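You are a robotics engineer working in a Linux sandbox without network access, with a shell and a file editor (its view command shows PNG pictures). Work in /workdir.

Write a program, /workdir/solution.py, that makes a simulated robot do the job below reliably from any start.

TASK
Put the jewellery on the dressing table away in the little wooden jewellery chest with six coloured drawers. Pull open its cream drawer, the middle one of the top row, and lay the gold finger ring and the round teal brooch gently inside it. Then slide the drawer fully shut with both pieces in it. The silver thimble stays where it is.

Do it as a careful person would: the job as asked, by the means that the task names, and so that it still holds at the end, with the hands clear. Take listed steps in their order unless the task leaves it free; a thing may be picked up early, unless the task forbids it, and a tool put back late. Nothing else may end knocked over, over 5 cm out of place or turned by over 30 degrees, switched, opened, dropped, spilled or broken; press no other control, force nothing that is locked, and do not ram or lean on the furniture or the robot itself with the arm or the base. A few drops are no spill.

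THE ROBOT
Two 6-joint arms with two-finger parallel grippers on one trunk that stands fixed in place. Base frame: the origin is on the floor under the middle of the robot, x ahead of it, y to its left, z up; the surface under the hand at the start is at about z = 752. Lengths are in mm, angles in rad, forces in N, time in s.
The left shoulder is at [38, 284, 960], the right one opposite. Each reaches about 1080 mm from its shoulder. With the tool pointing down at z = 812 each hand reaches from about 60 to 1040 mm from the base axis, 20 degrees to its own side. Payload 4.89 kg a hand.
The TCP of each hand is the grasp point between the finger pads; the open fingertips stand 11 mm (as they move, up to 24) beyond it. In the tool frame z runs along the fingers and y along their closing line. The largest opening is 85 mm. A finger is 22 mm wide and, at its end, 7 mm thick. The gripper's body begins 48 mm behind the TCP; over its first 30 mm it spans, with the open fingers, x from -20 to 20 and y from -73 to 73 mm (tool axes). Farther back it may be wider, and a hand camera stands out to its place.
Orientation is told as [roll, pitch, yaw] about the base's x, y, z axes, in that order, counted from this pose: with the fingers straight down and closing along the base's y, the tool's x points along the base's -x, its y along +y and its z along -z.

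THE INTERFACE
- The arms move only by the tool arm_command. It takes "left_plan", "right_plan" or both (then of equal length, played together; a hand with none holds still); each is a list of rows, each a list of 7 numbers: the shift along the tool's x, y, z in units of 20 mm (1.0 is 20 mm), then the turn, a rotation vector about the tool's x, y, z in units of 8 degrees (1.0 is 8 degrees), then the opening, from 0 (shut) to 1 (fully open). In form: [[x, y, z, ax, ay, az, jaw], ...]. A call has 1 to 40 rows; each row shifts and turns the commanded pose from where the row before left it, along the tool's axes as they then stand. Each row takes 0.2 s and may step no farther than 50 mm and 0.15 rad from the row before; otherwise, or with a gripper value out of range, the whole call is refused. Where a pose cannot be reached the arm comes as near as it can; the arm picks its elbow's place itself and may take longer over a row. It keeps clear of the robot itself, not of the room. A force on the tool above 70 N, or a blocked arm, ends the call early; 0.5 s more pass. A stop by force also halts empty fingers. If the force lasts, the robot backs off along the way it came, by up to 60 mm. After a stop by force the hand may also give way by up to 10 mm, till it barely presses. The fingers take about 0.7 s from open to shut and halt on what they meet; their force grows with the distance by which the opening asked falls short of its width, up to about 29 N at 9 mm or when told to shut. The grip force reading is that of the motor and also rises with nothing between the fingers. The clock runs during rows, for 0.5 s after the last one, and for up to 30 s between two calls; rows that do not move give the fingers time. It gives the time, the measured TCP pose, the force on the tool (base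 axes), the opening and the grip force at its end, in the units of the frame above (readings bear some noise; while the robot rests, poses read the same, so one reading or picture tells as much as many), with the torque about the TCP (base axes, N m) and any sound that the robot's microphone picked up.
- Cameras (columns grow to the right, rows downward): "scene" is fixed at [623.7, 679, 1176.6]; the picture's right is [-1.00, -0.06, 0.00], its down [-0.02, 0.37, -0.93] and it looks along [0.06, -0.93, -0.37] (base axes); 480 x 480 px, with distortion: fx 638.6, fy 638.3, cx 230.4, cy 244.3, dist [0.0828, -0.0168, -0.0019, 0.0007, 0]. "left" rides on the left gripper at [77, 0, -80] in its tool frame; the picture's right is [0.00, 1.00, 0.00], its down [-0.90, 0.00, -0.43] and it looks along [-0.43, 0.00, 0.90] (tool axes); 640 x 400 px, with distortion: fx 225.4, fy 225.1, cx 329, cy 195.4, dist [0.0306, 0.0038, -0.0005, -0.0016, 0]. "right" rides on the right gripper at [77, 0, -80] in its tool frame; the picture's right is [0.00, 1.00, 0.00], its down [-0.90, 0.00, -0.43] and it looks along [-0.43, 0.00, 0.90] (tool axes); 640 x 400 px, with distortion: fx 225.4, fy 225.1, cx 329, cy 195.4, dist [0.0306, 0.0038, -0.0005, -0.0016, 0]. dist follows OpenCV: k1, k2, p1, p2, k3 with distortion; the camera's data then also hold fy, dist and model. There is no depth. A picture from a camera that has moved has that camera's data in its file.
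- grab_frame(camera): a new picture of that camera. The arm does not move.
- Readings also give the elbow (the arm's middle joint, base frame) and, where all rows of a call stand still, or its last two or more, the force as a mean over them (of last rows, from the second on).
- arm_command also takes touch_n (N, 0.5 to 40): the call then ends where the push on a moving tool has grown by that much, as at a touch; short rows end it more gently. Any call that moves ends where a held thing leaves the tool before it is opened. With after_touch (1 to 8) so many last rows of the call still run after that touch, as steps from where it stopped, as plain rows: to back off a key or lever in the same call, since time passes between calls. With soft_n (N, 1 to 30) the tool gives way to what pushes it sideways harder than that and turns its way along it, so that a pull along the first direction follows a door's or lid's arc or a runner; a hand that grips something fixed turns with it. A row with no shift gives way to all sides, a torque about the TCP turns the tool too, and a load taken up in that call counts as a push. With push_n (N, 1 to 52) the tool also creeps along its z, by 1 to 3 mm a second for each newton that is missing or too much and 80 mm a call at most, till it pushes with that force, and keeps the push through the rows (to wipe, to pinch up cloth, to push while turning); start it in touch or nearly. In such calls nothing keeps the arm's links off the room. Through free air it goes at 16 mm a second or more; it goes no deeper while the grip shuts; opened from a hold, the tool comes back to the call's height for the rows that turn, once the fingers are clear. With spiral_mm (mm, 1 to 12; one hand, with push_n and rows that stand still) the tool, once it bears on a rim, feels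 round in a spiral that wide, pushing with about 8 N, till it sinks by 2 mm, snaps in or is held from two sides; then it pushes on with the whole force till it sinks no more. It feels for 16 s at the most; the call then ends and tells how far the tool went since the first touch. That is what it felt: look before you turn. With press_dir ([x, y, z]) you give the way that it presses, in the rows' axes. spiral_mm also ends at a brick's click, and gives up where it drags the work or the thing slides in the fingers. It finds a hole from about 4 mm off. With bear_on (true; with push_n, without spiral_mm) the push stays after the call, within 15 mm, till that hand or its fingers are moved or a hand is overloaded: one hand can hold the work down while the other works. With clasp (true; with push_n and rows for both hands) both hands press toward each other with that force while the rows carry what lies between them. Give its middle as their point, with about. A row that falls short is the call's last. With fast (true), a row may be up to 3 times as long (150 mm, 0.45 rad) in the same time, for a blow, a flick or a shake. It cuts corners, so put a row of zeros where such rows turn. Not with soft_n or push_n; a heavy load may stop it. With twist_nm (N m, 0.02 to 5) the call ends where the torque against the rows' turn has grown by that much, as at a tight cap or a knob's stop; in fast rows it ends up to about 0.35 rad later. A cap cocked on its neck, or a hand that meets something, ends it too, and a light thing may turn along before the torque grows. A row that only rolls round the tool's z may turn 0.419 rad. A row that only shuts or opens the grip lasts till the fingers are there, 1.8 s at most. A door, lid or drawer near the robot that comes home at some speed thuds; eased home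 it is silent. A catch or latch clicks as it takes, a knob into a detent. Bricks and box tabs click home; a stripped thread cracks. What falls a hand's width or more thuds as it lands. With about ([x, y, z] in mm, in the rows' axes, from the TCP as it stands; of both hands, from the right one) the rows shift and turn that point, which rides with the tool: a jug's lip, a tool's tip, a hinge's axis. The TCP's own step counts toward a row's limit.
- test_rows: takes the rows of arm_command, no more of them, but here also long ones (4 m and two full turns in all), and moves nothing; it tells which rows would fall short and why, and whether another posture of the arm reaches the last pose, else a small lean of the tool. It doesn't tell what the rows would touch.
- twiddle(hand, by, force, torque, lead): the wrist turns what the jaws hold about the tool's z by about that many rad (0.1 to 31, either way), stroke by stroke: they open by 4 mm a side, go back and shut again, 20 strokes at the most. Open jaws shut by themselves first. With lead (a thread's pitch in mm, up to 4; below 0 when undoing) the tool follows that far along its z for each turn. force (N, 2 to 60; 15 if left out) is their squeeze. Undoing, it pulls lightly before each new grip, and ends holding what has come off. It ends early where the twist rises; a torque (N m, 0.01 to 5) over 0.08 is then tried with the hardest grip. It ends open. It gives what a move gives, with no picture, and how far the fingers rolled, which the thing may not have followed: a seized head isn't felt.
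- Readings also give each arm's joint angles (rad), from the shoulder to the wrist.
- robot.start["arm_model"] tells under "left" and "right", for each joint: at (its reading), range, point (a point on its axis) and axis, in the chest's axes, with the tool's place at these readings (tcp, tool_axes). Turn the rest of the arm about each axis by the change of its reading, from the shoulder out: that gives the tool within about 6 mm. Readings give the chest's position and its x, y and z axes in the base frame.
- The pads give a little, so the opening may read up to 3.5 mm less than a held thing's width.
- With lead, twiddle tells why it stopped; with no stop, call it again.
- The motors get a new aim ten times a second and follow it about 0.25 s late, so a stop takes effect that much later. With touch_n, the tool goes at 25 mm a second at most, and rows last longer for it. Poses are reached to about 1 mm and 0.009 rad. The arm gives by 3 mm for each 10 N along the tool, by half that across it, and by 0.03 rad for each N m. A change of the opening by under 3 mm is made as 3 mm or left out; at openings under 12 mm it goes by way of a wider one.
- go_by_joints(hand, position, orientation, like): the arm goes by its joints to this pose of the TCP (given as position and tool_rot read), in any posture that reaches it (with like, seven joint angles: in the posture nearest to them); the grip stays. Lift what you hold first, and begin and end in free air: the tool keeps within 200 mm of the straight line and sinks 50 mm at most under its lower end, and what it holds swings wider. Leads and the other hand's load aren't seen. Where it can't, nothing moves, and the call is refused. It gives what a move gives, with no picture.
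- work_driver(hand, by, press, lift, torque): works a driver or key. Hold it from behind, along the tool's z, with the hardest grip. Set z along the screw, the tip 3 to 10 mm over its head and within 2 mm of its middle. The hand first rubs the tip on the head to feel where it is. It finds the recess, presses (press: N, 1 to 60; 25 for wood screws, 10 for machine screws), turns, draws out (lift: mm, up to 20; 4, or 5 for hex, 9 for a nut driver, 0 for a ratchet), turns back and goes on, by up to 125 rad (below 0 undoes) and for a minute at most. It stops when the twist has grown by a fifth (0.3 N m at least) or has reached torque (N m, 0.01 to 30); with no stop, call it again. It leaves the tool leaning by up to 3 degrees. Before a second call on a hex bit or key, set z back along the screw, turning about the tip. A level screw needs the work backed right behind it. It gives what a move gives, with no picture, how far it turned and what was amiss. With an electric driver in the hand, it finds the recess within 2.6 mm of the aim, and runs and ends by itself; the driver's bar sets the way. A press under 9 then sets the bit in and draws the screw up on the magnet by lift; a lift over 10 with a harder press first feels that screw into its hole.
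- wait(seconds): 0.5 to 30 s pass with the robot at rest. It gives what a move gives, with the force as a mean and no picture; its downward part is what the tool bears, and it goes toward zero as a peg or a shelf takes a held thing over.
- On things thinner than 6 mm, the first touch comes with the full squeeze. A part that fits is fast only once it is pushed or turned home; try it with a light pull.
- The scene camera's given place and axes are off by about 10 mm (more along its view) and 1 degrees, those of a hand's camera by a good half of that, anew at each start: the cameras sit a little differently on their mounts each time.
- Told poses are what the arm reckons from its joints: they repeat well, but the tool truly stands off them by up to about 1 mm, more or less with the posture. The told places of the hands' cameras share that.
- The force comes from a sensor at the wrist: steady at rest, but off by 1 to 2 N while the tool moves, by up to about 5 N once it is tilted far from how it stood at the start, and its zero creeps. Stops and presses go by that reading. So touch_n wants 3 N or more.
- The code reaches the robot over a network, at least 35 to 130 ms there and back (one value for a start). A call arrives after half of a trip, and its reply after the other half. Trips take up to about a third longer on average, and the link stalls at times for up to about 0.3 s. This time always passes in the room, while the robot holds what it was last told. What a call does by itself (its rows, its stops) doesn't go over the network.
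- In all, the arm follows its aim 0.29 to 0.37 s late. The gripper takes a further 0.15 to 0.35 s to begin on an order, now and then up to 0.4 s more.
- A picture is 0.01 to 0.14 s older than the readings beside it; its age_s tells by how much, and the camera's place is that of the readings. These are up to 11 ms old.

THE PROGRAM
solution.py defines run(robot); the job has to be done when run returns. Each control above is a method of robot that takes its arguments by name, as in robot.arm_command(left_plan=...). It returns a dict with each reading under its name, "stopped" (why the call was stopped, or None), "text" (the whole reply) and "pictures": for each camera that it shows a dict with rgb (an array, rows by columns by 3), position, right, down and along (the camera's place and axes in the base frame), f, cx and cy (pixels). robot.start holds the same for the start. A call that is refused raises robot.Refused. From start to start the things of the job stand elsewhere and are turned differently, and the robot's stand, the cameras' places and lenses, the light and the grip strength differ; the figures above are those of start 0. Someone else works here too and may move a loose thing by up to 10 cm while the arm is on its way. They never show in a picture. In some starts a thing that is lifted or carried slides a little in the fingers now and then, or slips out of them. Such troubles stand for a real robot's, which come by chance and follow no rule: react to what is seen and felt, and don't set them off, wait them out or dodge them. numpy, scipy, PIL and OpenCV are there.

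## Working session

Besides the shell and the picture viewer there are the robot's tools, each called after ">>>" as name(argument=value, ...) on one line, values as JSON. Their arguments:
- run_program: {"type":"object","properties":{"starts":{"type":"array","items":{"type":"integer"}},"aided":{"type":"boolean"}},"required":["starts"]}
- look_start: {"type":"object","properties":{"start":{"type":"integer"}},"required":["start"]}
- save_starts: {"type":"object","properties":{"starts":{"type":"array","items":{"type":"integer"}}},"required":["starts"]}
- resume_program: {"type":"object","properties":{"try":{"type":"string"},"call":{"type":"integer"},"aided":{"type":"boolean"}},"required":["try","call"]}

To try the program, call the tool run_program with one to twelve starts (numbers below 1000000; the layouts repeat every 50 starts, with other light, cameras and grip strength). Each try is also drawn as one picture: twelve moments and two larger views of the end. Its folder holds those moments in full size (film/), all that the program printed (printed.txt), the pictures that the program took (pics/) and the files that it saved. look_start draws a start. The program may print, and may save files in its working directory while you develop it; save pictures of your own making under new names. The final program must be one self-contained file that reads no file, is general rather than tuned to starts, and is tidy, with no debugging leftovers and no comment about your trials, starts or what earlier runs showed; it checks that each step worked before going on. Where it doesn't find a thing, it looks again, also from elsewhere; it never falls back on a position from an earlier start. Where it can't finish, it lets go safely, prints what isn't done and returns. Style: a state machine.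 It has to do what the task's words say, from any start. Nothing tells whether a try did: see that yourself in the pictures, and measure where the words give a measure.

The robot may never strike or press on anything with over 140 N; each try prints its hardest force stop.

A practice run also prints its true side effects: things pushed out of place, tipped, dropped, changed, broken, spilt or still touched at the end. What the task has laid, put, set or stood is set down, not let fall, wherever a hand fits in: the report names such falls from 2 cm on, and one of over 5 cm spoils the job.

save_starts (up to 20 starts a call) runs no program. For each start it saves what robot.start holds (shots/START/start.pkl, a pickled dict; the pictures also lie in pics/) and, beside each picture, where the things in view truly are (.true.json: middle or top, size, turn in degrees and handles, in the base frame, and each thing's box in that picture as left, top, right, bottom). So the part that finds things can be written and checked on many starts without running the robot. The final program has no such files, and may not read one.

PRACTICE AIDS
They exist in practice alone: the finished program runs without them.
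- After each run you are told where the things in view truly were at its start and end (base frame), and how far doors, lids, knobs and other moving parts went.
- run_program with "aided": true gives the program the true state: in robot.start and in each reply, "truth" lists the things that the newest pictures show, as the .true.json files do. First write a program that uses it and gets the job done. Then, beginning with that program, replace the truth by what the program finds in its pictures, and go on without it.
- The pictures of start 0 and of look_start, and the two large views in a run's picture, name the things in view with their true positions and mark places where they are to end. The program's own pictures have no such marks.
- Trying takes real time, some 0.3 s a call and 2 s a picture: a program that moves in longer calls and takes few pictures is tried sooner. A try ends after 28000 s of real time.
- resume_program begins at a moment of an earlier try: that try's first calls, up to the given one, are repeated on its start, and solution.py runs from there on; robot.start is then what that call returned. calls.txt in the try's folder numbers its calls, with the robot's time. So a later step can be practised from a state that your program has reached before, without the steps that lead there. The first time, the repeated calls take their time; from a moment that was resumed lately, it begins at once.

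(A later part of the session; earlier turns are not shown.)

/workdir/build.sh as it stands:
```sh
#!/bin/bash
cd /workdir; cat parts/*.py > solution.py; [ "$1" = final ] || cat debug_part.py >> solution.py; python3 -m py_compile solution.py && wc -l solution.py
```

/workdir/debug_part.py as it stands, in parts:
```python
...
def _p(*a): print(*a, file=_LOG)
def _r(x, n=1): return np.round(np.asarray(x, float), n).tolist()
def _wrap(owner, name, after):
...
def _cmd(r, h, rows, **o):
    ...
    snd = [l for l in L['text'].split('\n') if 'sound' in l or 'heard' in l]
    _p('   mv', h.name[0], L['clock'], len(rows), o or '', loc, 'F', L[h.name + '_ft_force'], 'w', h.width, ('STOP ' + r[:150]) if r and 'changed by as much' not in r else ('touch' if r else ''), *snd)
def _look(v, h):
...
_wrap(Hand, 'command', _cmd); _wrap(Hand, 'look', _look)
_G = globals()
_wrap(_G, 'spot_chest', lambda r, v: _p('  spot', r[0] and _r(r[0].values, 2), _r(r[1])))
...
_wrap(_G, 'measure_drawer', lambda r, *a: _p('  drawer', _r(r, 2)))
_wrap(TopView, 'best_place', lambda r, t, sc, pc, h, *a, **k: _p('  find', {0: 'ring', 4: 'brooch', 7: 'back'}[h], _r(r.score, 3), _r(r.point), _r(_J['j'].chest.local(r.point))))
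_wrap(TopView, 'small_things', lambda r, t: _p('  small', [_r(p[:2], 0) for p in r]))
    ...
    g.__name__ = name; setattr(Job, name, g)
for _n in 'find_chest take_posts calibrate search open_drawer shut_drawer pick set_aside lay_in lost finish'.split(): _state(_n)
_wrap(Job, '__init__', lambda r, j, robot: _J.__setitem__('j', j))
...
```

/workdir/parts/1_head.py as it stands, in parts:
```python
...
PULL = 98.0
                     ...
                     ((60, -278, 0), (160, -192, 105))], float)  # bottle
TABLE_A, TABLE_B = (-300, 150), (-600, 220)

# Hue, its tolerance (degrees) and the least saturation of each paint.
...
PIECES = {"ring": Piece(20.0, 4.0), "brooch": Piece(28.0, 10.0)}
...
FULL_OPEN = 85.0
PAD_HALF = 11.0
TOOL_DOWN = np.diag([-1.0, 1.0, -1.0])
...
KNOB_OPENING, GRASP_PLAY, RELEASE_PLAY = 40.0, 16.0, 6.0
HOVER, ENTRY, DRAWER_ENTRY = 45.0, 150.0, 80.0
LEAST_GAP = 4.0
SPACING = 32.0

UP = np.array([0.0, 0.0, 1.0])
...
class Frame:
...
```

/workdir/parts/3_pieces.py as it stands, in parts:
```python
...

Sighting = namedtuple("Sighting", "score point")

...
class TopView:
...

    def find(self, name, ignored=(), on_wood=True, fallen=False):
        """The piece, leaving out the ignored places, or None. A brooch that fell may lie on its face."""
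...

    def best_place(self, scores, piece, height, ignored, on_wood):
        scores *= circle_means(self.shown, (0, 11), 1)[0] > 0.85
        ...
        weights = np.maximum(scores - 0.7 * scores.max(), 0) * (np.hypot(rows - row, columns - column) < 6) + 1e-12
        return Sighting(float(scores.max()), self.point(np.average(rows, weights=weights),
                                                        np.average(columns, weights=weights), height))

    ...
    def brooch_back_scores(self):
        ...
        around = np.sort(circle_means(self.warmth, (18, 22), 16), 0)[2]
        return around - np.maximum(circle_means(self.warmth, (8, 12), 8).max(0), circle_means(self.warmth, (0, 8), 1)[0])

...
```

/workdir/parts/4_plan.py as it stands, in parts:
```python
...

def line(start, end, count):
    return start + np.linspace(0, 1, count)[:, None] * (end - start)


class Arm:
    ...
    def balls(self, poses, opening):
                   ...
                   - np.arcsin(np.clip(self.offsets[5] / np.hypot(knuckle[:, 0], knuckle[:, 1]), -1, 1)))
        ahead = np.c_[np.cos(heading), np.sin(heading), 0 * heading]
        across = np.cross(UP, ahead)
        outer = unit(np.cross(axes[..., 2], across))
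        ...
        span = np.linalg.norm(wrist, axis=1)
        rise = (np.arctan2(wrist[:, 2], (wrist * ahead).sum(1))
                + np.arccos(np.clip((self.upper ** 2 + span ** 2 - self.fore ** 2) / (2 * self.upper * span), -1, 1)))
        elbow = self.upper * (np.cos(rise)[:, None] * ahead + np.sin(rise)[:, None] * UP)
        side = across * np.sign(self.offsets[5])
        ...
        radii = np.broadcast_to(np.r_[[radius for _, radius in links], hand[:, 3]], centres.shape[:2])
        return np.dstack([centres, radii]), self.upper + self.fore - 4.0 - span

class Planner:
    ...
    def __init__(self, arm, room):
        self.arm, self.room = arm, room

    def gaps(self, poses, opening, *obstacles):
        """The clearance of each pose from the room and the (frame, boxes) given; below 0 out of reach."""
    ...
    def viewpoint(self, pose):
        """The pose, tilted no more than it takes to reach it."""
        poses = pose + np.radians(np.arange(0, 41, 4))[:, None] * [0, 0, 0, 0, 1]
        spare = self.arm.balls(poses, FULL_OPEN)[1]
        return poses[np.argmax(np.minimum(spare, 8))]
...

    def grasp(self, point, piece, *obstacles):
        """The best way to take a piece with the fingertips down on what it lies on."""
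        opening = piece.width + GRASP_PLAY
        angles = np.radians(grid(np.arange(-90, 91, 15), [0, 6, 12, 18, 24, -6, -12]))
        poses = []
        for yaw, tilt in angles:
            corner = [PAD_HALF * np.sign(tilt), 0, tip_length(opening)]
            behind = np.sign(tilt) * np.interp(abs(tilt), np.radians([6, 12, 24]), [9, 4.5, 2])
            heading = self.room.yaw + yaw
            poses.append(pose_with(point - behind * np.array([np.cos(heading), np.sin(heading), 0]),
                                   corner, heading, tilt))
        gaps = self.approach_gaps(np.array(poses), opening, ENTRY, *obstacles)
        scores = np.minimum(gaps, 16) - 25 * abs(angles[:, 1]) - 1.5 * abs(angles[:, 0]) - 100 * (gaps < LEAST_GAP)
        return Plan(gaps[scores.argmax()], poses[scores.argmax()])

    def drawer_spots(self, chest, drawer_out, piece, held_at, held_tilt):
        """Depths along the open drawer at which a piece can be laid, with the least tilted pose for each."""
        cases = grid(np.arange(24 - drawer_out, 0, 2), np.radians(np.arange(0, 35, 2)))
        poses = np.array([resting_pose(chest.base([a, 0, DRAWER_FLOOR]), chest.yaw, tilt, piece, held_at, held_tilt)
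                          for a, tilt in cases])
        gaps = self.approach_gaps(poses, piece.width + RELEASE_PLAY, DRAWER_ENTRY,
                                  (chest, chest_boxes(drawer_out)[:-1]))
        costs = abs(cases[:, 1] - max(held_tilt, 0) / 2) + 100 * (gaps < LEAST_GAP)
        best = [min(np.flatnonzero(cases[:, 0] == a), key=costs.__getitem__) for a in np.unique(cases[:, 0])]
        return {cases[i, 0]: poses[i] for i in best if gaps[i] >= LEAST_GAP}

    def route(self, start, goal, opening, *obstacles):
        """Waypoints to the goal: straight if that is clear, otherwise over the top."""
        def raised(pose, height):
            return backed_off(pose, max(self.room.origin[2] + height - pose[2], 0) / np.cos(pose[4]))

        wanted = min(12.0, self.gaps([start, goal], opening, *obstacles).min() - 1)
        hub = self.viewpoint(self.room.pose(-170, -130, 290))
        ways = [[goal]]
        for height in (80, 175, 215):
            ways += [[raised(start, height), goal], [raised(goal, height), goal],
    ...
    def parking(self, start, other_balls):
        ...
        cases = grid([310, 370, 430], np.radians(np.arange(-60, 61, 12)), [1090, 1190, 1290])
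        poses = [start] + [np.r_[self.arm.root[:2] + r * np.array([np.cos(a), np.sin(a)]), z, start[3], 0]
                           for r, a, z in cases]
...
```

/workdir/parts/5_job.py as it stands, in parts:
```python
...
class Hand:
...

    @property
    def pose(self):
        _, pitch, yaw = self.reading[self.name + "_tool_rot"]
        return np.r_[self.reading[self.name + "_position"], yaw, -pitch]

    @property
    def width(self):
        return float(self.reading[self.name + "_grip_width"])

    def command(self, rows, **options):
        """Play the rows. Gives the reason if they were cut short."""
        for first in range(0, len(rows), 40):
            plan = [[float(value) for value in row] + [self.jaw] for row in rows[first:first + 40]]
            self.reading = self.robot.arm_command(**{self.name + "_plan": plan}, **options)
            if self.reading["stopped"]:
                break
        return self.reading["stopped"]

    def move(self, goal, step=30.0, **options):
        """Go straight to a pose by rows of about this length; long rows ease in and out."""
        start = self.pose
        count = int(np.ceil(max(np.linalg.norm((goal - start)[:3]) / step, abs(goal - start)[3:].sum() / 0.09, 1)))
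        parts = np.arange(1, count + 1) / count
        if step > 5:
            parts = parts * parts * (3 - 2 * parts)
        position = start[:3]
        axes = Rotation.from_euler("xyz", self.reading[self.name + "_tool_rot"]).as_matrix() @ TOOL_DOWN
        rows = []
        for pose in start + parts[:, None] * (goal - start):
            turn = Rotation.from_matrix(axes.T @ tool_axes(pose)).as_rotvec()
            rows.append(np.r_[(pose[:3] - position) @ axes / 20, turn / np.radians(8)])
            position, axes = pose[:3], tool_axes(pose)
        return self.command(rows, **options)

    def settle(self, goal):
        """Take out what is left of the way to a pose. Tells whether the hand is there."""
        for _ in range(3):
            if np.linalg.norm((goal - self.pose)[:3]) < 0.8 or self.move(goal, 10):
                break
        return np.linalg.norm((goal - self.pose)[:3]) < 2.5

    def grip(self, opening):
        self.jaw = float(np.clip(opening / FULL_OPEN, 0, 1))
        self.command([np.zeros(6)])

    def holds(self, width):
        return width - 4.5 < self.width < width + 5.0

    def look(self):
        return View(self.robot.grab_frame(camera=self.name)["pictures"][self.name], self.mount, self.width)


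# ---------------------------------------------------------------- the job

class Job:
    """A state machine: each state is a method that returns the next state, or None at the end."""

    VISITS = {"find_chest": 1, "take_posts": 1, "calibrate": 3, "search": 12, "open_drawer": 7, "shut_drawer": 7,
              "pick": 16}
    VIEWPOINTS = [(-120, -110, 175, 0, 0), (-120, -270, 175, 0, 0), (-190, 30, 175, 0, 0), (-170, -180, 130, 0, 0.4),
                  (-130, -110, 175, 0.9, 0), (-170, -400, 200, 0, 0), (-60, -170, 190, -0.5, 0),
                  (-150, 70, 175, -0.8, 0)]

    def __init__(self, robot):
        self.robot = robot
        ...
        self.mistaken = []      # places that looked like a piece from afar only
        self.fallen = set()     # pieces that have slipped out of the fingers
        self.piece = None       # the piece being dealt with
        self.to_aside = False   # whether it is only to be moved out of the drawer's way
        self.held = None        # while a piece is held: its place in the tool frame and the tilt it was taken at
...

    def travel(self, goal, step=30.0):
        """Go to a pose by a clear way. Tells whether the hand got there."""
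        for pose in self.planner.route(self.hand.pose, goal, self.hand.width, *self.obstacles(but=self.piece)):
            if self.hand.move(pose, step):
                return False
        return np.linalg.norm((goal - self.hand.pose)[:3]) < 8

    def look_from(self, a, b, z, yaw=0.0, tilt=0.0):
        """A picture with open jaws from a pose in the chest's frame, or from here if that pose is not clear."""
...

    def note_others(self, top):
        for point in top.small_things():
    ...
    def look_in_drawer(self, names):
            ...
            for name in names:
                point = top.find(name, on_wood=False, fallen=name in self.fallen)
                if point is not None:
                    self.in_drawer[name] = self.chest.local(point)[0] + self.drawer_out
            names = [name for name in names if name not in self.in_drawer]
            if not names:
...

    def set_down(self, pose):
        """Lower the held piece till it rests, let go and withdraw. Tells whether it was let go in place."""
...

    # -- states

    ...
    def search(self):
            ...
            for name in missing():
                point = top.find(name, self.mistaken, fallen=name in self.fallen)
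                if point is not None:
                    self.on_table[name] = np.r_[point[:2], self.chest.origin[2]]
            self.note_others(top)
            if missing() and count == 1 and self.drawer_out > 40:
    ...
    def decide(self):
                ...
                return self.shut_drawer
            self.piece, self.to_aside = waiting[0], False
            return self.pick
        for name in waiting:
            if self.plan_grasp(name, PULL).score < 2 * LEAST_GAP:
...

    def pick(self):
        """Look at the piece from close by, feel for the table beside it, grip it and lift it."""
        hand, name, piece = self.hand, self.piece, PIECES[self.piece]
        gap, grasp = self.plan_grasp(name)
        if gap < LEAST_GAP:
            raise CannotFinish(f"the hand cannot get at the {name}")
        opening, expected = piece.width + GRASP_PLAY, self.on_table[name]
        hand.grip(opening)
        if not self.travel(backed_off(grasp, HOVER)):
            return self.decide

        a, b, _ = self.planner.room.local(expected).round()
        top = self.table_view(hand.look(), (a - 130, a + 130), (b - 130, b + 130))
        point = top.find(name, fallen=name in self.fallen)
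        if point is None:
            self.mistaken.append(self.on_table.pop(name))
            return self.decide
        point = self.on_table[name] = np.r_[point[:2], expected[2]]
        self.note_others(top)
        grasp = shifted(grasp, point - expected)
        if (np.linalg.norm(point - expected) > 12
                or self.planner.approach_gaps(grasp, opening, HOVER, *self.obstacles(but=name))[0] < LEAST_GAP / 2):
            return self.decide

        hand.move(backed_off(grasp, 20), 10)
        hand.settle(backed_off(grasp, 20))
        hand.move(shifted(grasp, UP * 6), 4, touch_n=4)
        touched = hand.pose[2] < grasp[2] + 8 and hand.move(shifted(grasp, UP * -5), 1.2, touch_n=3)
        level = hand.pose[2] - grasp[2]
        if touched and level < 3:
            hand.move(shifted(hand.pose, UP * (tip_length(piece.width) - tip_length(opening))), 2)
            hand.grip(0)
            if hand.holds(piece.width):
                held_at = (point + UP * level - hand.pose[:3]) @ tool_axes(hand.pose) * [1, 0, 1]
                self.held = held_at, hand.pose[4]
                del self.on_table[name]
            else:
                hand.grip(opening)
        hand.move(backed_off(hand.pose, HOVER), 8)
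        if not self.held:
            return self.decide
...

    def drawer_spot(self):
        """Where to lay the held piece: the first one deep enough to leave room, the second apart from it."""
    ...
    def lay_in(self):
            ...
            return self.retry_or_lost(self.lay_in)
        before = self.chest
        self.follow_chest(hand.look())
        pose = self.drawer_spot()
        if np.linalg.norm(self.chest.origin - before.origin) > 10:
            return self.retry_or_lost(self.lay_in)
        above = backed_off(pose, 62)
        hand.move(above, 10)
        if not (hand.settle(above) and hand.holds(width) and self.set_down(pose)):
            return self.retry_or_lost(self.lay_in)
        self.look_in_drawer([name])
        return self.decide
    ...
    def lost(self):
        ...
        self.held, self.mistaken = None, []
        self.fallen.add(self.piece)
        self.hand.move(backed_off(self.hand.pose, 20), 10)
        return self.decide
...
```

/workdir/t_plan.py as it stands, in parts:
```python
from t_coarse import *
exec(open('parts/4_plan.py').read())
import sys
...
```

```bash
cd /workdir
grep -A9 "mv l 200.1" runs/008_start6/dbg.txt | cut -c1-170; echo; grep -v "small\|spot" runs/008_start12/dbg.txt | sed -n 1,30p | cut -c1-170;  grep -A3 "STATE pick ring call 28" runs/008_start12/dbg.txt | cut -c1-600; sed -n 28,32p runs/008_start12/calls.txt
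```

```text
   mv l 200.1 15 {'touch_n': 3} [-70.6, -0.9, 101.8, -0.1, -0.3] F [-0.1, 1.0, 0.9] w 23.9 touch
   mv l 201.4 1  [-70.6, -0.9, 101.8, -0.1, -0.3] F [-0.1, 0.9, 0.3] w 29.5 
   mv l 203.3 6  [-71.1, 0.6, 160.9, -0.1, 0.5] F [0.0, 0.3, -0.5] w 29.5 
   mv l 204.6 3  [-5.3, -0.2, 174.4, -0.0, 3.5] F [-0.4, 0.7, 0.4] w 29.5 
   mv l 206.3 1  [-4.8, -0.4, 174.7, 0.0, 3.6] F [-0.4, 0.8, 0.3] w 84.8 
  look 21
  fit [894.8, 89.9, 750.9] -45.0 52
  spot [896.7, 86.28, 754.4, -0.79] 2.9
  fit [894.8, 89.9, 750.9] -45.0 52
  find brooch 0.474 [842.6, 137.7, 824.9] [-70.7, -3.0, 74.0]

STATE find_chest  call 1
   mv l 1.2 2  [386.1, -38.2, 1087.1, 0.0, -0.0] F [0.1, 0.4, -0.1] w 85.3 
   mv r 2.7 4  [335.2, -514.4, 1087.0, -0.0, -0.0] F [-0.1, -0.3, -0.5] w 85.3 
  look 0
STATE take_posts  call 4
   mv l 7.4 6  [-585.3, 209.8, 438.4, 48.6, 0.1] F [0.5, 0.2, 0.2] w 85.3 
STATE calibrate  call 5
   mv r 10.2 10  [-170.4, -90.3, 269.9, 0.1, -0.0] F [-0.2, -0.4, 0.0] w 85.3 
  look 1
   mv r 12.6 6  [-129.4, -0.0, 151.0, -0.2, 25.4] F [-0.1, -2.8, 1.0] w 85.3 
  look 2
   mv r 15.5 10  [-130.6, 30.3, 189.4, -28.8, 6.0] F [0.3, -1.0, -0.1] w 85.3 
  look 3
   mv r 19.1 14  [-129.8, -120.1, 174.7, 39.9, 5.9] F [-0.2, -0.1, 0.1] w 85.3 
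  look 4
  fit [571.7, -474.1, 751.9] -45.4 318 [0.4, -0.3, -4.7] [-0.37, -0.09, 0.37]
STATE search  call 13
   mv r 22.6 10  [-119.4, -110.3, 175.2, 0.5, -0.1] F [-0.3, -0.4, 0.0] w 85.3 
  look 5
  find ring 0.241 [341.8, -631.5, 753.9] [-49.4, -274.2, 2.0]
  find brooch 1.0 [423.9, -534.2, 753.9] [-61.0, -147.4, 2.0]
STATE open_drawer  call 15
   mv r 25.5 5  [-38.9, 0.2, 162.5, -0.3, 18.1] F [-0.3, -2.0, 0.3] w 85.3 
  look 6
  fit [571.8, -474.5, 751.9] -45.4 80
   mv r 27.2 1  [-39.1, 0.1, 162.6, -0.4, 18.1] F [-0.4, -2.0, 0.6] w 40.0 
   mv r 28.4 2  [-31.5, -0.2, 141.0, 0.2, 18.1] F [0.1, -2.0, 1.1] w 40.0 
   mv r 31.0 9 {'touch_n': 5} [-21.2, -0.4, 109.6, 0.2, 18.1] F [0.1, -2.0, 1.5] w 40.0 
   mv r 32.5 1  [-21.3, -0.0, 109.9, -0.3, 18.1] F [1.2, -0.6, 1.2] w 14.0 
   mv r 36.9 18 {'soft_n': 5} [-107.2, -0.4, 110.2, -0.3, 18.2] F [-1.8, -4.6, 0.9] w 14.0 
STATE pick ring call 28
   mv r 47.4 1  [-59.4, 2.0, 184.8, -0.1, 5.3] F [-0.1, -0.1, -0.3] w 35.9 
   mv r 49.7 10  [-68.9, -226.3, 86.1, -0.5, 21.2] F [0.1, -2.2, 1.2] w 35.9 
STATE pick ring call 30
28 45.2 s grab_frame
29 47.4 s arm_command
30 49.7 s arm_command
31 51.0 s arm_command
32 51.9 s arm_command
```

```bash
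cd /workdir; cat > exp_t.py <<'E'

def run(robot):
    print(robot.start['text'][:900])
    r=robot.test_rows(right_plan=[[0,-2,0,0,0,0,0.4],[0,0,1,0,0,0,0.4]]); print({k:v for k,v in r.items() if k!='pictures'})
    r=robot.test_rows(right_plan=[[0,2,0,0,0,0,0.4],[0,0,-1,0,0,0,0.4]]); print(r['text'])
E
cat parts/*.py exp_t.py > solution.py
```

```text
(no output)
```

>>> resume_program(try="008_start12", call=30)

```text
start 12: the program ran to its end; ended at 50 s after 2 calls; force stops 0; side effects: none; picture: runs/014_start12/film.png
truly, at the start (base frame, mm): trinket chest cream drawer middle [607.0, -508.0, 839.0], slid to 0.0 (shut 0.0, open 100.0); finger ring middle [343.0, -631.0, 754.0], turned -1.0 degrees; trinket chest cream drawer floor top [613.0, -514.0, 824.0], turned -135.0 degrees; brooch middle [426.0, -534.0, 757.0], turned -2.0 degrees; thimble middle [238.0, -592.0, 762.0], turned -135.0 degrees; trinket chest pink drawer middle [547.0, -568.0, 839.0], slid to 0.0 (shut 0.0, open 100.0); table mirror glass middle [352.0, -805.0, 932.0], turned to 0.0 degrees (shut 0.0, open 60.0); trinket chest green drawer middle [547.0, -568.0, 777.0], slid to 0.0 (shut 0.0, open 100.0); perfume bottle middle [501.0, -713.0, 802.0], turned -135.0 degrees; right wardrobe door middle [663.0, 130.0, 1140.0], turned to 0.0 degrees (shut 0.0, open 108.0); trinket chest blue drawer middle [607.0, -508.0, 777.0], slid to 0.0 (shut 0.0, open 100.0); trinket chest middle [627.0, -528.0, 817.0], turned -135.0 degrees; table mirror middle [352.0, -805.0, 842.0], turned -150.0 degrees; trinket chest teal drawer middle [667.0, -448.0, 839.0], slid to 0.0 (shut 0.0, open 100.0); dressing table right drawer middle [281.0, -670.0, 650.0], slid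 to 0.0 (shut 0.0, open 289.0); dressing table left drawer middle [515.0, -437.0, 650.0], slid to 0.0 (shut 0.0, open 289.0)
truly, at the end (base frame, mm): trinket chest cream drawer middle [538.0, -439.0, 839.0], slid to 97.4 (shut 0.0, open 100.0); finger ring middle [343.0, -631.0, 754.0], turned -1.0 degrees; trinket chest cream drawer floor top [544.0, -445.0, 824.0], turned -135.0 degrees; brooch middle [426.0, -534.0, 757.0], turned -2.0 degrees; thimble middle [238.0, -592.0, 762.0], turned -135.0 degrees; trinket chest pink drawer middle [547.0, -568.0, 839.0], slid to 0.0 (shut 0.0, open 100.0); perfume bottle middle [501.0, -713.0, 802.0], turned -135.0 degrees; trinket chest green drawer middle [547.0, -568.0, 777.0], slid to 0.0 (shut 0.0, open 100.0); dressing table right drawer middle [281.0, -670.0, 650.0], slid to 0.0 (shut 0.0, open 289.0); table mirror middle [352.0, -805.0, 842.0], turned -150.0 degrees; table mirror glass middle [352.0, -805.0, 932.0], turned to 0.0 degrees (shut 0.0, open 60.0); trinket chest blue drawer middle [607.0, -508.0, 777.0], slid to 0.0 (shut 0.0, open 100.0); trinket chest middle [627.0, -528.0, 817.0], turned -135.0 degrees; dressing table left drawer middle [515.0, -437.0, 650.0], slid to 0.0 (shut 0.0, open 289.0); right wardrobe door middle [663.0, 130.0, 1140.0], turned to 0.0 degrees (shut 0.0, open 108.0); trinket chest teal drawer middle [667.0, -448.0, 839.0], slid to 0.0 (shut 0.0, open 100.0)
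truly, parts that move: trinket chest cream drawer slides from 0 (shut) to 100 (open) mm: 0 at the start, 0 to 97.4 on the way, 97.4 at the end; trinket chest pink drawer slides from 0 (shut) to 100 (open) mm: 0 at the start, 0 to 0 on the way, 0 at the end; table mirror glass turns from 0 (shut) to 60 (open) degrees: 0 at the start, 0 to 0 on the way, 0 at the end; trinket chest green drawer slides from 0 (shut) to 100 (open) mm: 0 at the start, 0 to 0 on the way, 0 at the end; right wardrobe door turns from 0 (shut) to 108 (open) degrees: 0 at the start, 0 to 0 on the way, 0 at the end; trinket chest blue drawer slides from 0 (shut) to 100 (open) mm: 0 at the start, 0 to 0 on the way, 0 at the end; trinket chest teal drawer slides from 0 (shut) to 100 (open) mm: 0 at the start, 0 to 0 on the way, 0 at the end; dressing table right drawer slides from 0 (shut) to 289 (open) mm: 0 at the start, 0 to 0 on the way, 0 at the end
clock: 49.7
left_position: [348.1, 100.0, 1190.0]
left_tool_rot: [-0.002, 0.0, 0.002]
left_ft_force: [0.3, 0.9, 0.3]
left_ft_torque: [-0.11, 0.03, 0.03]
left_grip_width: 85.3
left_gripper_force: 0.1
left_joint angles: [0.52, -0.188, 0.0, 1.62, 1.433, 1.569, 0.522]
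left_elbow: [-13.0, 454.0, 1376.8]
right_position: [362.4, -586.1, 837.9]
right_tool_rot: [0.003, -0.37, -0.792]
right_ft_force: [0.1, -2.2, 1.2]
right_ft_torque: [0.36, 0.06, 0.08]
right_grip_width: 35.9
right_gripper_force: 0.1
right_joint angles: [-0.946, -0.077, 0.0, 2.786, 3.074, 1.511, -0.143]
right_elbow: [47.0, -390.2, 1383.9]
right hand out of reach, approached as far as the arm can: row 8 (row 8: the arm would meet the robot's body; short by 20.0 mm and 0.017 rad)
right joints allow a turn about the tool's z of: [3.142, -2.793]
chest position: [0.1, -0.1, 960.0]
chest axes: [[1.0, 0.0, 0.0], [0.0, 1.0, 0.0], [0.0, 0.0
{'stopped': None, 'text': "right hand would fall short: row 1, 2 (row 1: the arm would meet the robot's body; short by 39.0 mm and 0.0 rad; no clear posture reaches the last pose from here; it does with the tool turned by [-0.175, 0.175, -0.087] rad about the base axes)", 'right hand would fall short': "row 1, 2 (row 1: the arm would meet the robot's body; short by 39.0 mm and 0.0 rad; no clear posture reaches the last pose from here; it does with the tool turned by [-0.175, 0.175, -0.087] rad about the base axes)"}
every row is in reach
```

```bash
cd /workdir; grep -n " 201.4 s\| 203.3 s" runs/008_start6/calls.txt; cat > exp_t.py <<'E'

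def run(robot):
    ims=[]
    for k in range(6):
        ims.append(cv2.resize(robot.grab_frame(camera='left')['pictures']['left']['rgb'][180:300,270:390],(300,300)))
        robot.arm_command(left_plan=[[0,0,-0.3,0,0,0,29.9/85]]*2)
    cv2.imwrite('lift.png',np.hstack(ims)[...,::-1])
E
cat parts/*.py exp_t.py > solution.py
```

```text
123:123 201.4 s arm_command
124:124 203.3 s arm_command
```

>>> resume_program(try="008_start6", call=123)

```text
start 6: the program ran to its end; ended at 208 s after 12 calls; force stops 0; side effects: brooch was dropped, not set down; picture: runs/015_start6/film.png
truly, at the start (base frame, mm): trinket chest cream drawer middle [932.0, 55.0, 839.0], slid to 0.0 (shut 0.0, open 100.0); finger ring middle [641.0, 1.0, 754.0], turned 125.0 degrees; brooch middle [589.0, -105.0, 757.0], turned -134.0 degrees; table mirror glass middle [629.0, -242.0, 932.0], turned to 0.0 degrees (shut 0.0, open 60.0); bedroom light switch middle [683.0, -358.0, 1120.0], turned to 10.0 degrees (shut 0.0, open 10.0); table mirror middle [629.0, -242.0, 842.0], turned -180.0 degrees; perfume bottle middle [783.0, -147.0, 802.0], turned -135.0 degrees; thimble middle [563.0, -28.0, 762.0], turned -135.0 degrees; dressing table right drawer middle [564.0, -104.0, 650.0], slid to 0.0 (shut 0.0, open 289.0); trinket chest pink drawer middle [872.0, -4.0, 839.0], slid to 0.0 (shut 0.0, open 100.0); dressing table left drawer middle [797.0, 129.0, 650.0], slid to 0.0 (shut 0.0, open 289.0); trinket chest teal drawer middle [992.0, 115.0, 839.0], slid to 0.0 (shut 0.0, open 100.0); trinket chest green drawer middle [872.0, -4.0, 777.0], slid to 0.0 (shut 0.0, open 100.0); trinket chest blue drawer middle [932.0, 55.0, 777.0], slid to 0.0 (shut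 0.0, open 100.0); trinket chest yellow drawer middle [992.0, 115.0, 777.0], slid to 0.0 (shut 0.0, open 100.0); trinket chest middle [952.0, 35.0, 817.0], turned -135.0 degrees
truly, at the end (base frame, mm): trinket chest cream drawer middle [863.0, 124.0, 839.0], slid to 96.8 (shut 0.0, open 100.0); finger ring middle [874.0, 112.0, 826.0], turned 135.0 degrees; trinket chest cream drawer floor top [869.0, 118.0, 824.0], turned -135.0 degrees; brooch middle [843.0, 139.0, 829.0], turned 159.0 degrees; trinket chest pink drawer middle [872.0, -5.0, 839.0], slid to 0.0 (shut 0.0, open 100.0); trinket chest teal drawer middle [991.0, 115.0, 839.0], slid to 0.0 (shut 0.0, open 100.0); trinket chest blue drawer middle [932.0, 55.0, 777.0], slid to 0.0 (shut 0.0, open 100.0); trinket chest middle [952.0, 35.0, 817.0], turned -135.0 degrees; trinket chest green drawer middle [872.0, -5.0, 777.0], slid to 0.0 (shut 0.0, open 100.0); thimble middle [867.0, 0.0, 772.0], turned -135.0 degrees; trinket chest yellow drawer middle [991.0, 115.0, 777.0], slid to 0.0 (shut 0.0, open 100.0); finger ring middle [987.0, 120.0, 764.0], turned -135.0 degrees; table mirror glass middle [629.0, -242.0, 932.0], turned to 0.0 degrees (shut 0.0, open 60.0); bedroom light switch middle [683.0, -358.0, 1120.0], turned to 10.0 degrees (shut 0.0, open 10.0); dressing table left drawer middle [797.0, 129.0, 650.0], slid to 0.0 (shut 0.0, open 289.0); perfume bottle middle [783.0, -147.0, 802.0], turned -135.0 degrees
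truly, parts that move: trinket chest cream drawer slides from 0 (shut) to 100 (open) mm: 0 at the start, 0 to 97.4 on the way, 96.8 at the end; table mirror glass turns from 0 (shut) to 60 (open) degrees: 0 at the start, 0 to 0 on the way, 0 at the end; bedroom light switch turns from 0 (shut) to 10 (open) degrees: 10 at the start, 10 to 10 on the way, 10 at the end; dressing table right drawer slides from 0 (shut) to 289 (open) mm: 0 at the start, 0 to 0 on the way, 0 at the end; trinket chest pink drawer slides from 0 (shut) to 100 (open) mm: 0 at the start, 0 to 0 on the way, 0 at the end; dressing table left drawer slides from 0 (shut) to 289 (open) mm: 0 at the start, 0 to 0 on the way, 0 at the end; trinket chest teal drawer slides from 0 (shut) to 100 (open) mm: 0 at the start, 0 to 0 on the way, 0 at the end; trinket chest green drawer slides from 0 (shut) to 100 (open) mm: 0 at the start, 0 to 0 on the way, 0 at the end
```

View /workdir/runs/015_start6/lift.png

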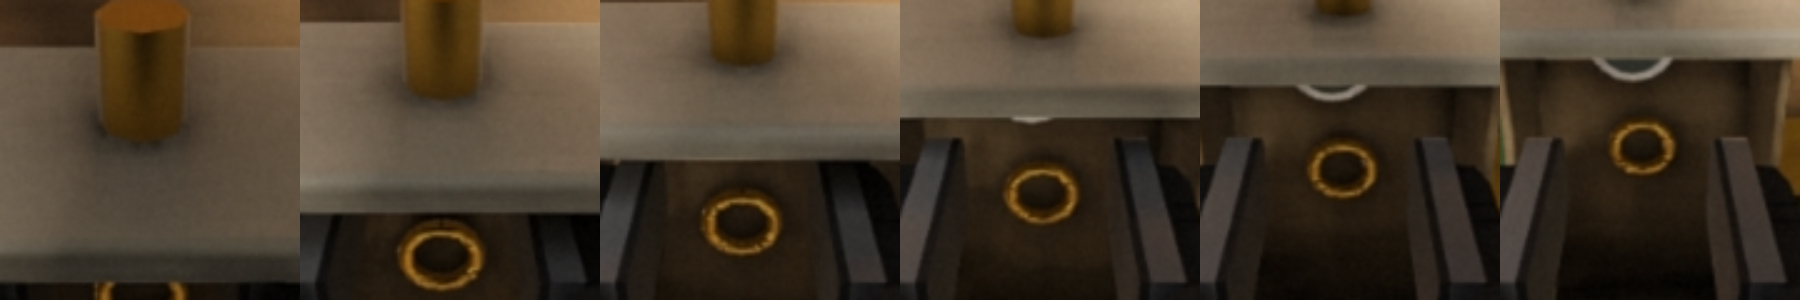

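```bash
cd /workdir
python3 - <<'E'
def sub(s,a,b,n=1):
    assert s.count(a)>=1,a
    return s.replace(a,b)
def between(s,a,b,new):
    i=s.index(a); j=s.index(b,i); return s[:i]+new+s[j:]

p='parts/1_head.py'; s=open(p).read()
s=sub(s,'''TABLE_A, TABLE_B = (-300, 150), (-600, 220)
''','''TABLE = np.array([((-250, -600, -800), (200, 220, -8)),          # its top, less what the fingertips take
                  ((-290, -600, -90), (-250, 220, -62))], float)  # the handles of its drawers
TABLE_A, TABLE_B = (-300, 150), (-600, 220)
''')
s=sub(s,'''HOVER, ENTRY, DRAWER_ENTRY = 45.0, 150.0, 80.0
LEAST_GAP = 4.0
SPACING = 32.0
''','''HOVER, ENTRY, DRAWER_ENTRY, CARRY = 45.0, 150.0, 48.0, 30.0
LEAST_GAP = 4.0
SPACING = 32.0

# Turning the brooch over: the hand's lean when it takes it and when it lets go, and how near the table's edge.
TAKE_LEAN, GIVE_LEAN = np.radians(55), np.radians(70)
TURNING_A = -158.0
''')
open(p,'w').write(s)

p='parts/3_pieces.py'; s=open(p).read()
s=sub(s,'namedtuple("Sighting", "score point")','namedtuple("Sighting", "point face_down")')
s=between(s,'    def find(self, name','    def best_place','''    def find(self, name, ignored=(), on_wood=True):
        """A sighting of the piece, leaving out the ignored places, or None."""
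        looks = {"ring": [(self.ring_scores, 0.0, 0.06, False)],
                 "brooch": [(self.brooch_scores, 4.0, 0.2, False), (self.brooch_back_scores, 7.0, 0.18, True)]}
        for scores, height, least, face_down in looks[name]:
            score, point = self.best_place(scores(), PIECES[name], height, ignored, on_wood)
            if score > least:
                return Sighting(point, face_down)
        return None

''')
s=sub(s,'''        return Sighting(float(scores.max()), self.point(np.average(rows, weights=weights),
                                                        np.average(columns, weights=weights), height))''','''        return scores.max(), self.point(np.average(rows, weights=weights), np.average(columns, weights=weights), height)''')
s=sub(s,'''        return around - np.maximum(circle_means(self.warmth, (8, 12), 8).max(0), circle_means(self.warmth, (0, 8), 1)[0])''','''        rim, middle = circle_means(self.warmth, (8, 12), 8).max(0), circle_means(self.warmth, (0, 8), 1)[0]
        return around - np.maximum(rim, middle)''')
open(p,'w').write(s)

p='parts/4_plan.py'; s=open(p).read()
s=sub(s,'''        return np.dstack([centres, radii]), self.upper + self.fore - 4.0 - span''','''        return np.dstack([centres, radii]), np.minimum(self.upper + self.fore - 4.0 - span, span - 185.0)''')
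s=sub(s,'''        poses = pose + np.radians(np.arange(0, 41, 4))[:, None] * [0, 0, 0, 0, 1]
''','''        poses = pose + np.radians(np.r_[0:41:4, -4:-29:-4])[:, None] * [0, 0, 0, 0, 1]
''')
s=between(s,'    def grasp(self','    def drawer_spots','''    def grasp(self, point, piece, *obstacles):
        """The best way to take a piece with the fingertips down on what it lies on."""
        opening = piece.width + GRASP_PLAY
        angles = np.radians(grid(np.arange(-90, 91, 15), [0, 6, 12, 18, 24, -6, -12]))
        poses = []
        for yaw, tilt in angles:
            corner = [PAD_HALF * np.sign(tilt), 0, tip_length(opening)]
            behind = np.sign(tilt) * np.interp(abs(tilt), np.radians([6, 12, 24]), [5, 3, 1.5])
            heading = self.room.yaw + yaw
            poses.append(pose_with(point - behind * ahead(heading), corner, heading, tilt))
        gaps = self.approach_gaps(np.array(poses), opening, ENTRY, *obstacles)
        for failed in self.failed:
            gaps[(abs(np.array(poses) - failed) < [25, 25, 25, 0.3, 0.12]).all(1)] = -1.0
        scores = np.minimum(gaps, 12) - 40 * abs(angles[:, 1]) - 1.5 * abs(angles[:, 0]) - 100 * (gaps < LEAST_GAP)
        return Plan(gaps[scores.argmax()], poses[scores.argmax()])

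    def turnings(self, point, *obstacles):
        """Clear ways to turn a face-down brooch over, best first: poses to take it, swing it and let it go.

        The hand leans out over the table's edge, camera down, then spins half a turn and leans out camera up.
        """
        opening = PIECES["brooch"].width + GRASP_PLAY
        rim, plans = np.array([4.5, 0, tip_length(opening) - 4.6]), []
        for heading, spin in grid(self.room.yaw + np.radians(np.arange(-20, 21, 10)), [-np.pi, np.pi]):
            take = pose_with(point + UP * 8, rim, heading, TAKE_LEAN)
            give = pose_with(point + UP * 16, rim, heading + spin, -GIVE_LEAN)
            poses = np.r_[[take], line(shifted(take, UP * CARRY), shifted(give, UP * 20), 9), [give]]
            plans.append(Plan(self.gaps(poses, opening, (self.room, TABLE), *obstacles).min(), poses))
        return sorted((plan for plan in plans if plan.score > LEAST_GAP), key=lambda plan: -plan.score)

''')
s=sub(s,'''        self.arm, self.room = arm, room
''','''        self.arm, self.room = arm, room
        self.failed = []    # grasps that the hand did not get to
''')
s=sub(s,'''    def route(self, start, goal, opening, *obstacles):
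        """Waypoints to the goal: straight if that is clear, otherwise over the top."""''','''    def route(self, start, goal, opening, *obstacles, low=False):
        """Waypoints to the goal: straight if that is clear, otherwise over the top; or low for as long as can be."""''')
s=sub(s,'''        ways = [[goal]]
''','''        ways = []
        if low:
            for turn in line(goal, start, 11)[1:]:
                ways.append([shifted(turn, UP * (start - turn)[2]), shifted(turn, UP * (goal - turn)[2]), goal])
        ways.append([goal])
''')
s=sub(s,"wanted = min(12.0, self.gaps([start, goal], opening, *obstacles).min() - 1)","wanted = min(9.0 if low else 12.0, self.gaps([start, goal], opening, *obstacles).min() - 1)")
s=sub(s,'''        ahead = np.c_[np.cos(heading), np.sin(heading), 0 * heading]
        across = np.cross(UP, ahead)''','''        outward = ahead(heading)
        across = np.cross(UP, outward)''')
s=sub(s,"(wrist * ahead).sum(1)","(wrist * outward).sum(1)").replace("np.cos(rise)[:, None] * ahead +","np.cos(rise)[:, None] * outward +")
s=sub(s,"self.arm.root[:2] + r * np.array([np.cos(a), np.sin(a)]), z","(self.arm.root + r * ahead(a))[:2], z")
s=sub(s,'''def line(start, end, count):''','''def ahead(yaw):
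    return np.stack([np.cos(yaw), np.sin(yaw), np.zeros_like(yaw)], -1)


def line(start, end, count):''')
open(p,'w').write(s)

p='parts/5_job.py'; s=open(p).read()
s=between(s,'    def command(self, rows','    def settle','''    @property
    def squeeze(self):
        return float(self.reading[self.name + "_gripper_force"])

    def plan(self, rows):
        return {self.name + "_plan": [[float(value) for value in row] + [self.jaw] for row in rows]}

    def command(self, rows, **options):
        """Play the rows. Gives the reason if they were cut short."""
        for first in range(0, len(rows), 40):
            self.reading = self.robot.arm_command(**self.plan(rows[first:first + 40]), **options)
            if self.reading["stopped"]:
                break
        return self.reading["stopped"]

    def rows_to(self, poses):
        """The rows that lead through these poses, one to each."""
        position = self.pose[:3]
        axes = Rotation.from_euler("xyz", self.reading[self.name + "_tool_rot"]).as_matrix() @ TOOL_DOWN
        rows = []
        for pose in poses:
            turn = Rotation.from_matrix(axes.T @ tool_axes(pose)).as_rotvec()
            rows.append(np.r_[(pose[:3] - position) @ axes / 20, turn / np.radians(8)])
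            position, axes = pose[:3], tool_axes(pose)
        return rows

    def can_reach(self, poses):
        return "fall short" not in self.robot.test_rows(**self.plan(self.rows_to(poses)))["text"]

    def move(self, goals, step=30.0, **options):
        """Go straight to a pose, or to several in turn, by rows of about this length; long rows ease in and out."""
        start, poses = self.pose, []
        for goal in np.atleast_2d(goals):
            way = goal - start
            if not poses:
                way[3] = (way[3] + np.pi) % (2 * np.pi) - np.pi
            count = int(np.ceil(max(np.linalg.norm(way[:3]) / step, abs(way[3:]).sum() / 0.09, 1)))
            parts = np.arange(1, count + 1) / count
            if step > 5:
                parts = parts * parts * (3 - 2 * parts)
            poses += list(goal - (1 - parts[:, None]) * way)
            start = goal
        return self.command(self.rows_to(poses), **options)

''')
s=between(s,'    def grip(self','    def look(self)','''    def grip(self, opening):
        self.jaw = float(np.clip(opening / FULL_OPEN, 0, 1))
        self.command([np.zeros(6)])

    def pinch(self, width):
        """Close only just under a thing's width, since the full squeeze makes a thin rim spring out."""
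        opening = width - 1.2
        for _ in range(5):
            self.grip(opening)
            self.command([np.zeros(6)] * 2)
            if 1.6 < self.squeeze < 8 and abs(self.width - width) < 0.9:
                return True
            opening += 0.2 if self.squeeze >= 8 else -0.2 if self.squeeze <= 1.6 else 0.0
            self.grip(width + 6)
        return False

    def holds(self, width):
        """Whether something like that wide is between the fingers. Slack fingers are shut to find out."""
        if self.jaw > 0 and self.squeeze < 0.5:
            self.grip(0)
        return 0.6 * width < self.width < width + 5.0

''')
s=sub(s,'''"pick": 16}''','''"pick": 16, "turn_over": 6}''')
s=sub(s,'''        self.fallen = set()     # pieces that have slipped out of the fingers
''','''        self.face_down = {}     # piece -> whether it was last seen lying on its face
''')
s=sub(s,"# whether it is only to be moved out of the drawer's way","# whether it is only to be moved to a better place on the table")
s=between(s,'    def travel(self','    def look_from','''    def travel(self, goal, step=30.0):
        """Go to a pose by a clear way. Tells whether the hand got there."""
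        way = self.planner.route(self.hand.pose, goal, self.hand.width, *self.obstacles(but=self.piece),
                                 low=bool(self.held))
        return not self.hand.move(way, step) and np.linalg.norm((goal - self.hand.pose)[:3]) < 8

''')
s=sub(s,'''    def note_others(self, top):''','''    def note_piece(self, name, seen):
        self.on_table[name], self.face_down[name] = np.r_[seen.point[:2], self.chest.origin[2]], seen.face_down

    def note_others(self, top):''')
s=sub(s,'''                point = top.find(name, on_wood=False, fallen=name in self.fallen)
                if point is not None:
                    self.in_drawer[name] = self.chest.local(point)[0] + self.drawer_out
''','''                seen = top.find(name, on_wood=False)
                if seen:
                    self.in_drawer[name] = self.chest.local(seen.point)[0] + self.drawer_out
''')
s=sub(s,'''                point = top.find(name, self.mistaken, fallen=name in self.fallen)
                if point is not None:
                    self.on_table[name] = np.r_[point[:2], self.chest.origin[2]]
''','''                seen = top.find(name, self.mistaken)
                if seen:
                    self.note_piece(name, seen)
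''')
s=between(s,'    def set_down(self','    # -- states','''    def close_look(self):
        """Hover over the piece and look again. Gives the grasp, or None if things are not as they were known."""
        hand, name, piece = self.hand, self.piece, PIECES[self.piece]
        gap, grasp = self.plan_grasp(name)
        if gap < LEAST_GAP:
            raise CannotFinish(f"the hand cannot get at the {name}")
        opening, expected, face_down = piece.width + GRASP_PLAY, self.on_table[name], self.face_down[name]
        hand.grip(opening)
        if not self.travel(backed_off(grasp, HOVER)):
            self.planner.failed.append(grasp)
            return None
        a, b, _ = self.planner.room.local(expected).round()
        top = self.table_view(hand.look(), (a - 130, a + 130), (b - 130, b + 130))
        seen = top.find(name)
        if not seen:
            self.mistaken.append(self.on_table.pop(name))
            return None
        self.note_piece(name, seen)
        self.note_others(top)
        off = self.on_table[name] - expected
        gap = self.planner.approach_gaps(shifted(grasp, off), opening, HOVER, *self.obstacles(but=name))[0]
        if np.linalg.norm(off) > 12 or gap < LEAST_GAP / 2 or seen.face_down != face_down:
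            return None
        return shifted(grasp, off)

    def grab(self, grasp, lightly):
        """Feel for the table with the fingers astride the piece, then grip. Tells whether it is held."""
        hand, name, piece = self.hand, self.piece, PIECES[self.piece]
        opening = piece.width + GRASP_PLAY
        hand.move(shifted(grasp, UP * 16), 10)
        hand.settle(shifted(grasp, UP * 16))
        hand.move(shifted(grasp, UP * 6), 4, touch_n=4)
        touched = hand.pose[2] < grasp[2] + 8 and hand.move(shifted(grasp, UP * -5), 1.2, touch_n=3)
        level = hand.pose[2] - grasp[2]
        if not touched or level > 2.7:
            return False
        # The fingertips reach farther as they close; they are to end up just bearing on the table.
        hand.move(shifted(backed_off(hand.pose, tip_length(piece.width) - tip_length(opening)), UP * -0.7), 2)
        if lightly:
            gripped = hand.pinch(piece.width)
        else:
            hand.grip(0)
            gripped = piece.width - 2 < hand.width < piece.width + 4.5
        if not gripped:
            hand.grip(opening)
            return False
        held_at = (self.on_table.pop(name) + UP * level - hand.pose[:3]) @ tool_axes(hand.pose) * [1, 0, 1]
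        self.held = held_at, hand.pose[4]
        return True

    def set_down(self, pose):
        """Lower the held piece till it rests, let go and withdraw. Tells whether it was let go in place."""
        hand, width = self.hand, PIECES[self.piece].width
        above = np.r_[hand.pose[:3], pose[3:]]
        hand.move(shifted(pose, UP * 8), 4, touch_n=4)
        if hand.holds(width) and hand.pose[2] < pose[2] + 12:
            hand.move(shifted(pose, UP * -4), 0.8, touch_n=3)
        placed = hand.pose[2] < pose[2] + 9 and hand.width > 0.6 * width
        if placed:
            hand.grip(max(hand.width, width) + RELEASE_PLAY)
            self.held = None
        hand.move(above, 10)
        return placed

    def needs_turning(self, name):
        return self.face_down[name] and self.visits["turn_over"] < 4 and self.visits["carry_to_turn"] < 4

    def turning(self, name):
        """The poses for turning the piece over where it lies, or None if that cannot be done there."""
        point = self.on_table[name]
        if self.planner.room.local(point)[0] > TURNING_A - 10:
            for _, poses in self.planner.turnings(point, *self.obstacles(but=name)):
                if self.hand.can_reach([np.r_[poses[1, :4], 0.0], *poses]):
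                    return poses
        return None

''')
s=sub(s,'''            self.piece, self.to_aside = waiting[0], False
            return self.pick
''','''            self.piece, self.to_aside = waiting[0], self.needs_turning(waiting[0])
            if self.to_aside and self.turning(self.piece) is not None:
                return self.turn_over
            self.visits["carry_to_turn"] += self.to_aside
            return self.pick
''')
s=between(s,'    def pick(self)','    def drawer_spot(self)','''    def pick(self):
        """Look at the piece from close by, grip it and lift it a little."""
        grasp = self.close_look()
        if grasp is None:
            return self.decide
        gripped = self.grab(grasp, lightly=self.piece == "brooch")
        self.hand.move(backed_off(self.hand.pose, CARRY if gripped else HOVER), 8)
        if not gripped:
            return self.decide
        return self.set_aside if self.to_aside else self.lay_in

    def set_aside(self):
        """Lay the held piece on a free part of the table, clear of the open drawer and with room to turn it."""
        hand, name, piece, room = self.hand, self.piece, PIECES[self.piece], self.planner.room
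        if not hand.holds(piece.width):
            return self.lost
        obstacles = self.obstacles(PULL)
        points = room.base(grid(TURNING_A + np.arange(0, 76, 25), np.arange(-300, -119, 15), [0]))
        poses = np.array([resting_pose(point, room.yaw, self.held[1], piece, *self.held) for point in points])
        gaps = self.planner.approach_gaps(poses, piece.width + GRASP_PLAY, ENTRY, *obstacles)
        scores = np.minimum(gaps, 40) - 0.05 * np.linalg.norm(points - hand.pose[:3], axis=1) - 1e3 * (gaps < LEAST_GAP)
        if self.face_down[name]:
            scores += [30 * len(self.planner.turnings(point, *obstacles)) for point in points]
        best = scores.argmax()
        if gaps[best] < LEAST_GAP:
            raise CannotFinish(f"there is no free place to lay the {name} aside")
        if self.travel(backed_off(poses[best], CARRY), 18) and hand.holds(piece.width) and self.set_down(poses[best]):
            self.on_table[name] = points[best]
            return self.decide
        return self.retry_or_lost(self.set_aside)

    def turn_over(self):
        """Swing the face-down brooch past its edge and let it tip onto its back. It is looked for afresh after."""
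        hand, name = self.hand, self.piece
        poses = None if self.close_look() is None else self.turning(name)
        if poses is None:
            return self.decide
        take, swing, give = poses[0], poses[1:-1], poses[-1]
        upright = np.r_[swing[0, :2], swing[0, 2] + HOVER, swing[0, 3], 0.0]
        if not hand.move([upright, swing[0]], 15) and self.grab(take, lightly=False):
            if not hand.move(swing[[0, -1]], 8) and self.set_down(give):
                hand.move(swing[[-1, 4]], 15)
            else:
                here = abs(swing[:, 4] - hand.pose[4]).argmin()
                hand.move(swing[[here, 0]], 8)
                if hand.holds(PIECES[name].width) and not self.set_down(take):
                    raise CannotFinish(f"the {name} cannot be set down")
            self.held = None
        hand.move([shifted(hand.pose, UP * 15), upright], 15)
        return self.decide

''')
s=between(s,'        before = self.chest\n','        self.look_in_drawer([name])','''        before = self.chest
        self.follow_chest(hand.look())
        pose = self.drawer_spot()
        if np.linalg.norm(self.chest.origin - before.origin) > 10:
            return self.retry_or_lost(self.lay_in)
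        if not (hand.settle(backed_off(pose, DRAWER_ENTRY)) and hand.holds(width) and self.set_down(pose)):
            return self.retry_or_lost(self.lay_in)
''')
s=sub(s,'''        self.fallen.add(self.piece)
''','')
s=sub(s,'''        gaps = self.approach_gaps(poses, piece.width + RELEASE_PLAY, DRAWER_ENTRY,''' if False else '''self.hand.move(backed_off(self.hand.pose, 20), 10)''','''self.hand.move(backed_off(self.hand.pose, 20), 10)''')
open(p,'w').write(s)

p='parts/4_plan.py'; s=open(p).read()
s=sub(s,"piece.width + RELEASE_PLAY, DRAWER_ENTRY,","piece.width + RELEASE_PLAY, 2 * DRAWER_ENTRY,")
open(p,'w').write(s)

p='debug_part.py'; s=open(p).read()
s=sub(s,"_r(r.score, 3), _r(r.point), _r(_J['j'].chest.local(r.point))","_r(r[0], 3), _r(r[1]), _r(_J['j'].chest.local(r[1]))")
s=sub(s,"'w', h.width, ","'w', h.width, 'g', h.squeeze, 'SHORT' if 'out of reach' in L['text'] else '', ")
s=sub(s,"pick set_aside lay_in","pick set_aside turn_over lay_in")
s=sub(s,"_G = globals()","_wrap(Hand, 'can_reach', lambda r, *a: (_p('  reach', r), _J.__setitem__('n', _J['n'] + 1)))\n_G = globals()")
open(p,'w').write(s)
E
./build.sh; cat t_plan.py
```

```text
1256 solution.py
from t_coarse import *
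exec(open('parts/4_plan.py').read())
import sys
d=pickle.load(open('shots/23/start.pkl','rb')); A=Arm(d,'right')
b,sp=A.balls(np.array([650.2,119.8,857.1,0,.7]),14); print('elbow',b[0,13],'told 291 -217 1254',sp)
for s in range(30):
    d=pickle.load(open(f'shots/{s}/start.pkl','rb')); C=true_chest(s); T=truth(s); o=f'{s:2d} {np.degrees(C.yaw):3.0f}'
    for n in ('left','right'):
        P=Planner(Arm(d,n),C); k=P.knob(C,0); pc=PIECES['ring']; t0=time.time()
        sp=P.drawer_spots(C,PULL,pc,np.array([0,0,24.5]),0); 
        o+=' | %s knob %4.0f t%2.0f'%(n[0],k.score,np.degrees(k.pose[4]))
        if sp:
            a0=min(sp); a1=min(sp,key=lambda a:abs(a-a0-SPACING)); o+=' %3.0f/%2.0f %3.0f/%2.0f'%(a0,np.degrees(sp[a0][4]),a1,np.degrees(sp[a1][4]))
            for nm,key in (('ring','finger ring'),('brooch','brooch')):
                p=np.array(T[key]['centre']); p[2]=752
                g=P.grasp(p,PIECES[nm],(C,chest_boxes(PULL))); o+=' %3.0f(%3.0f,%3.0f)'%(g.score,np.degrees(g.pose[3]-C.yaw),np.degrees(g.pose[4]))
        else: o+=' '*40
    print(o)
print(time.time()-t0)
```

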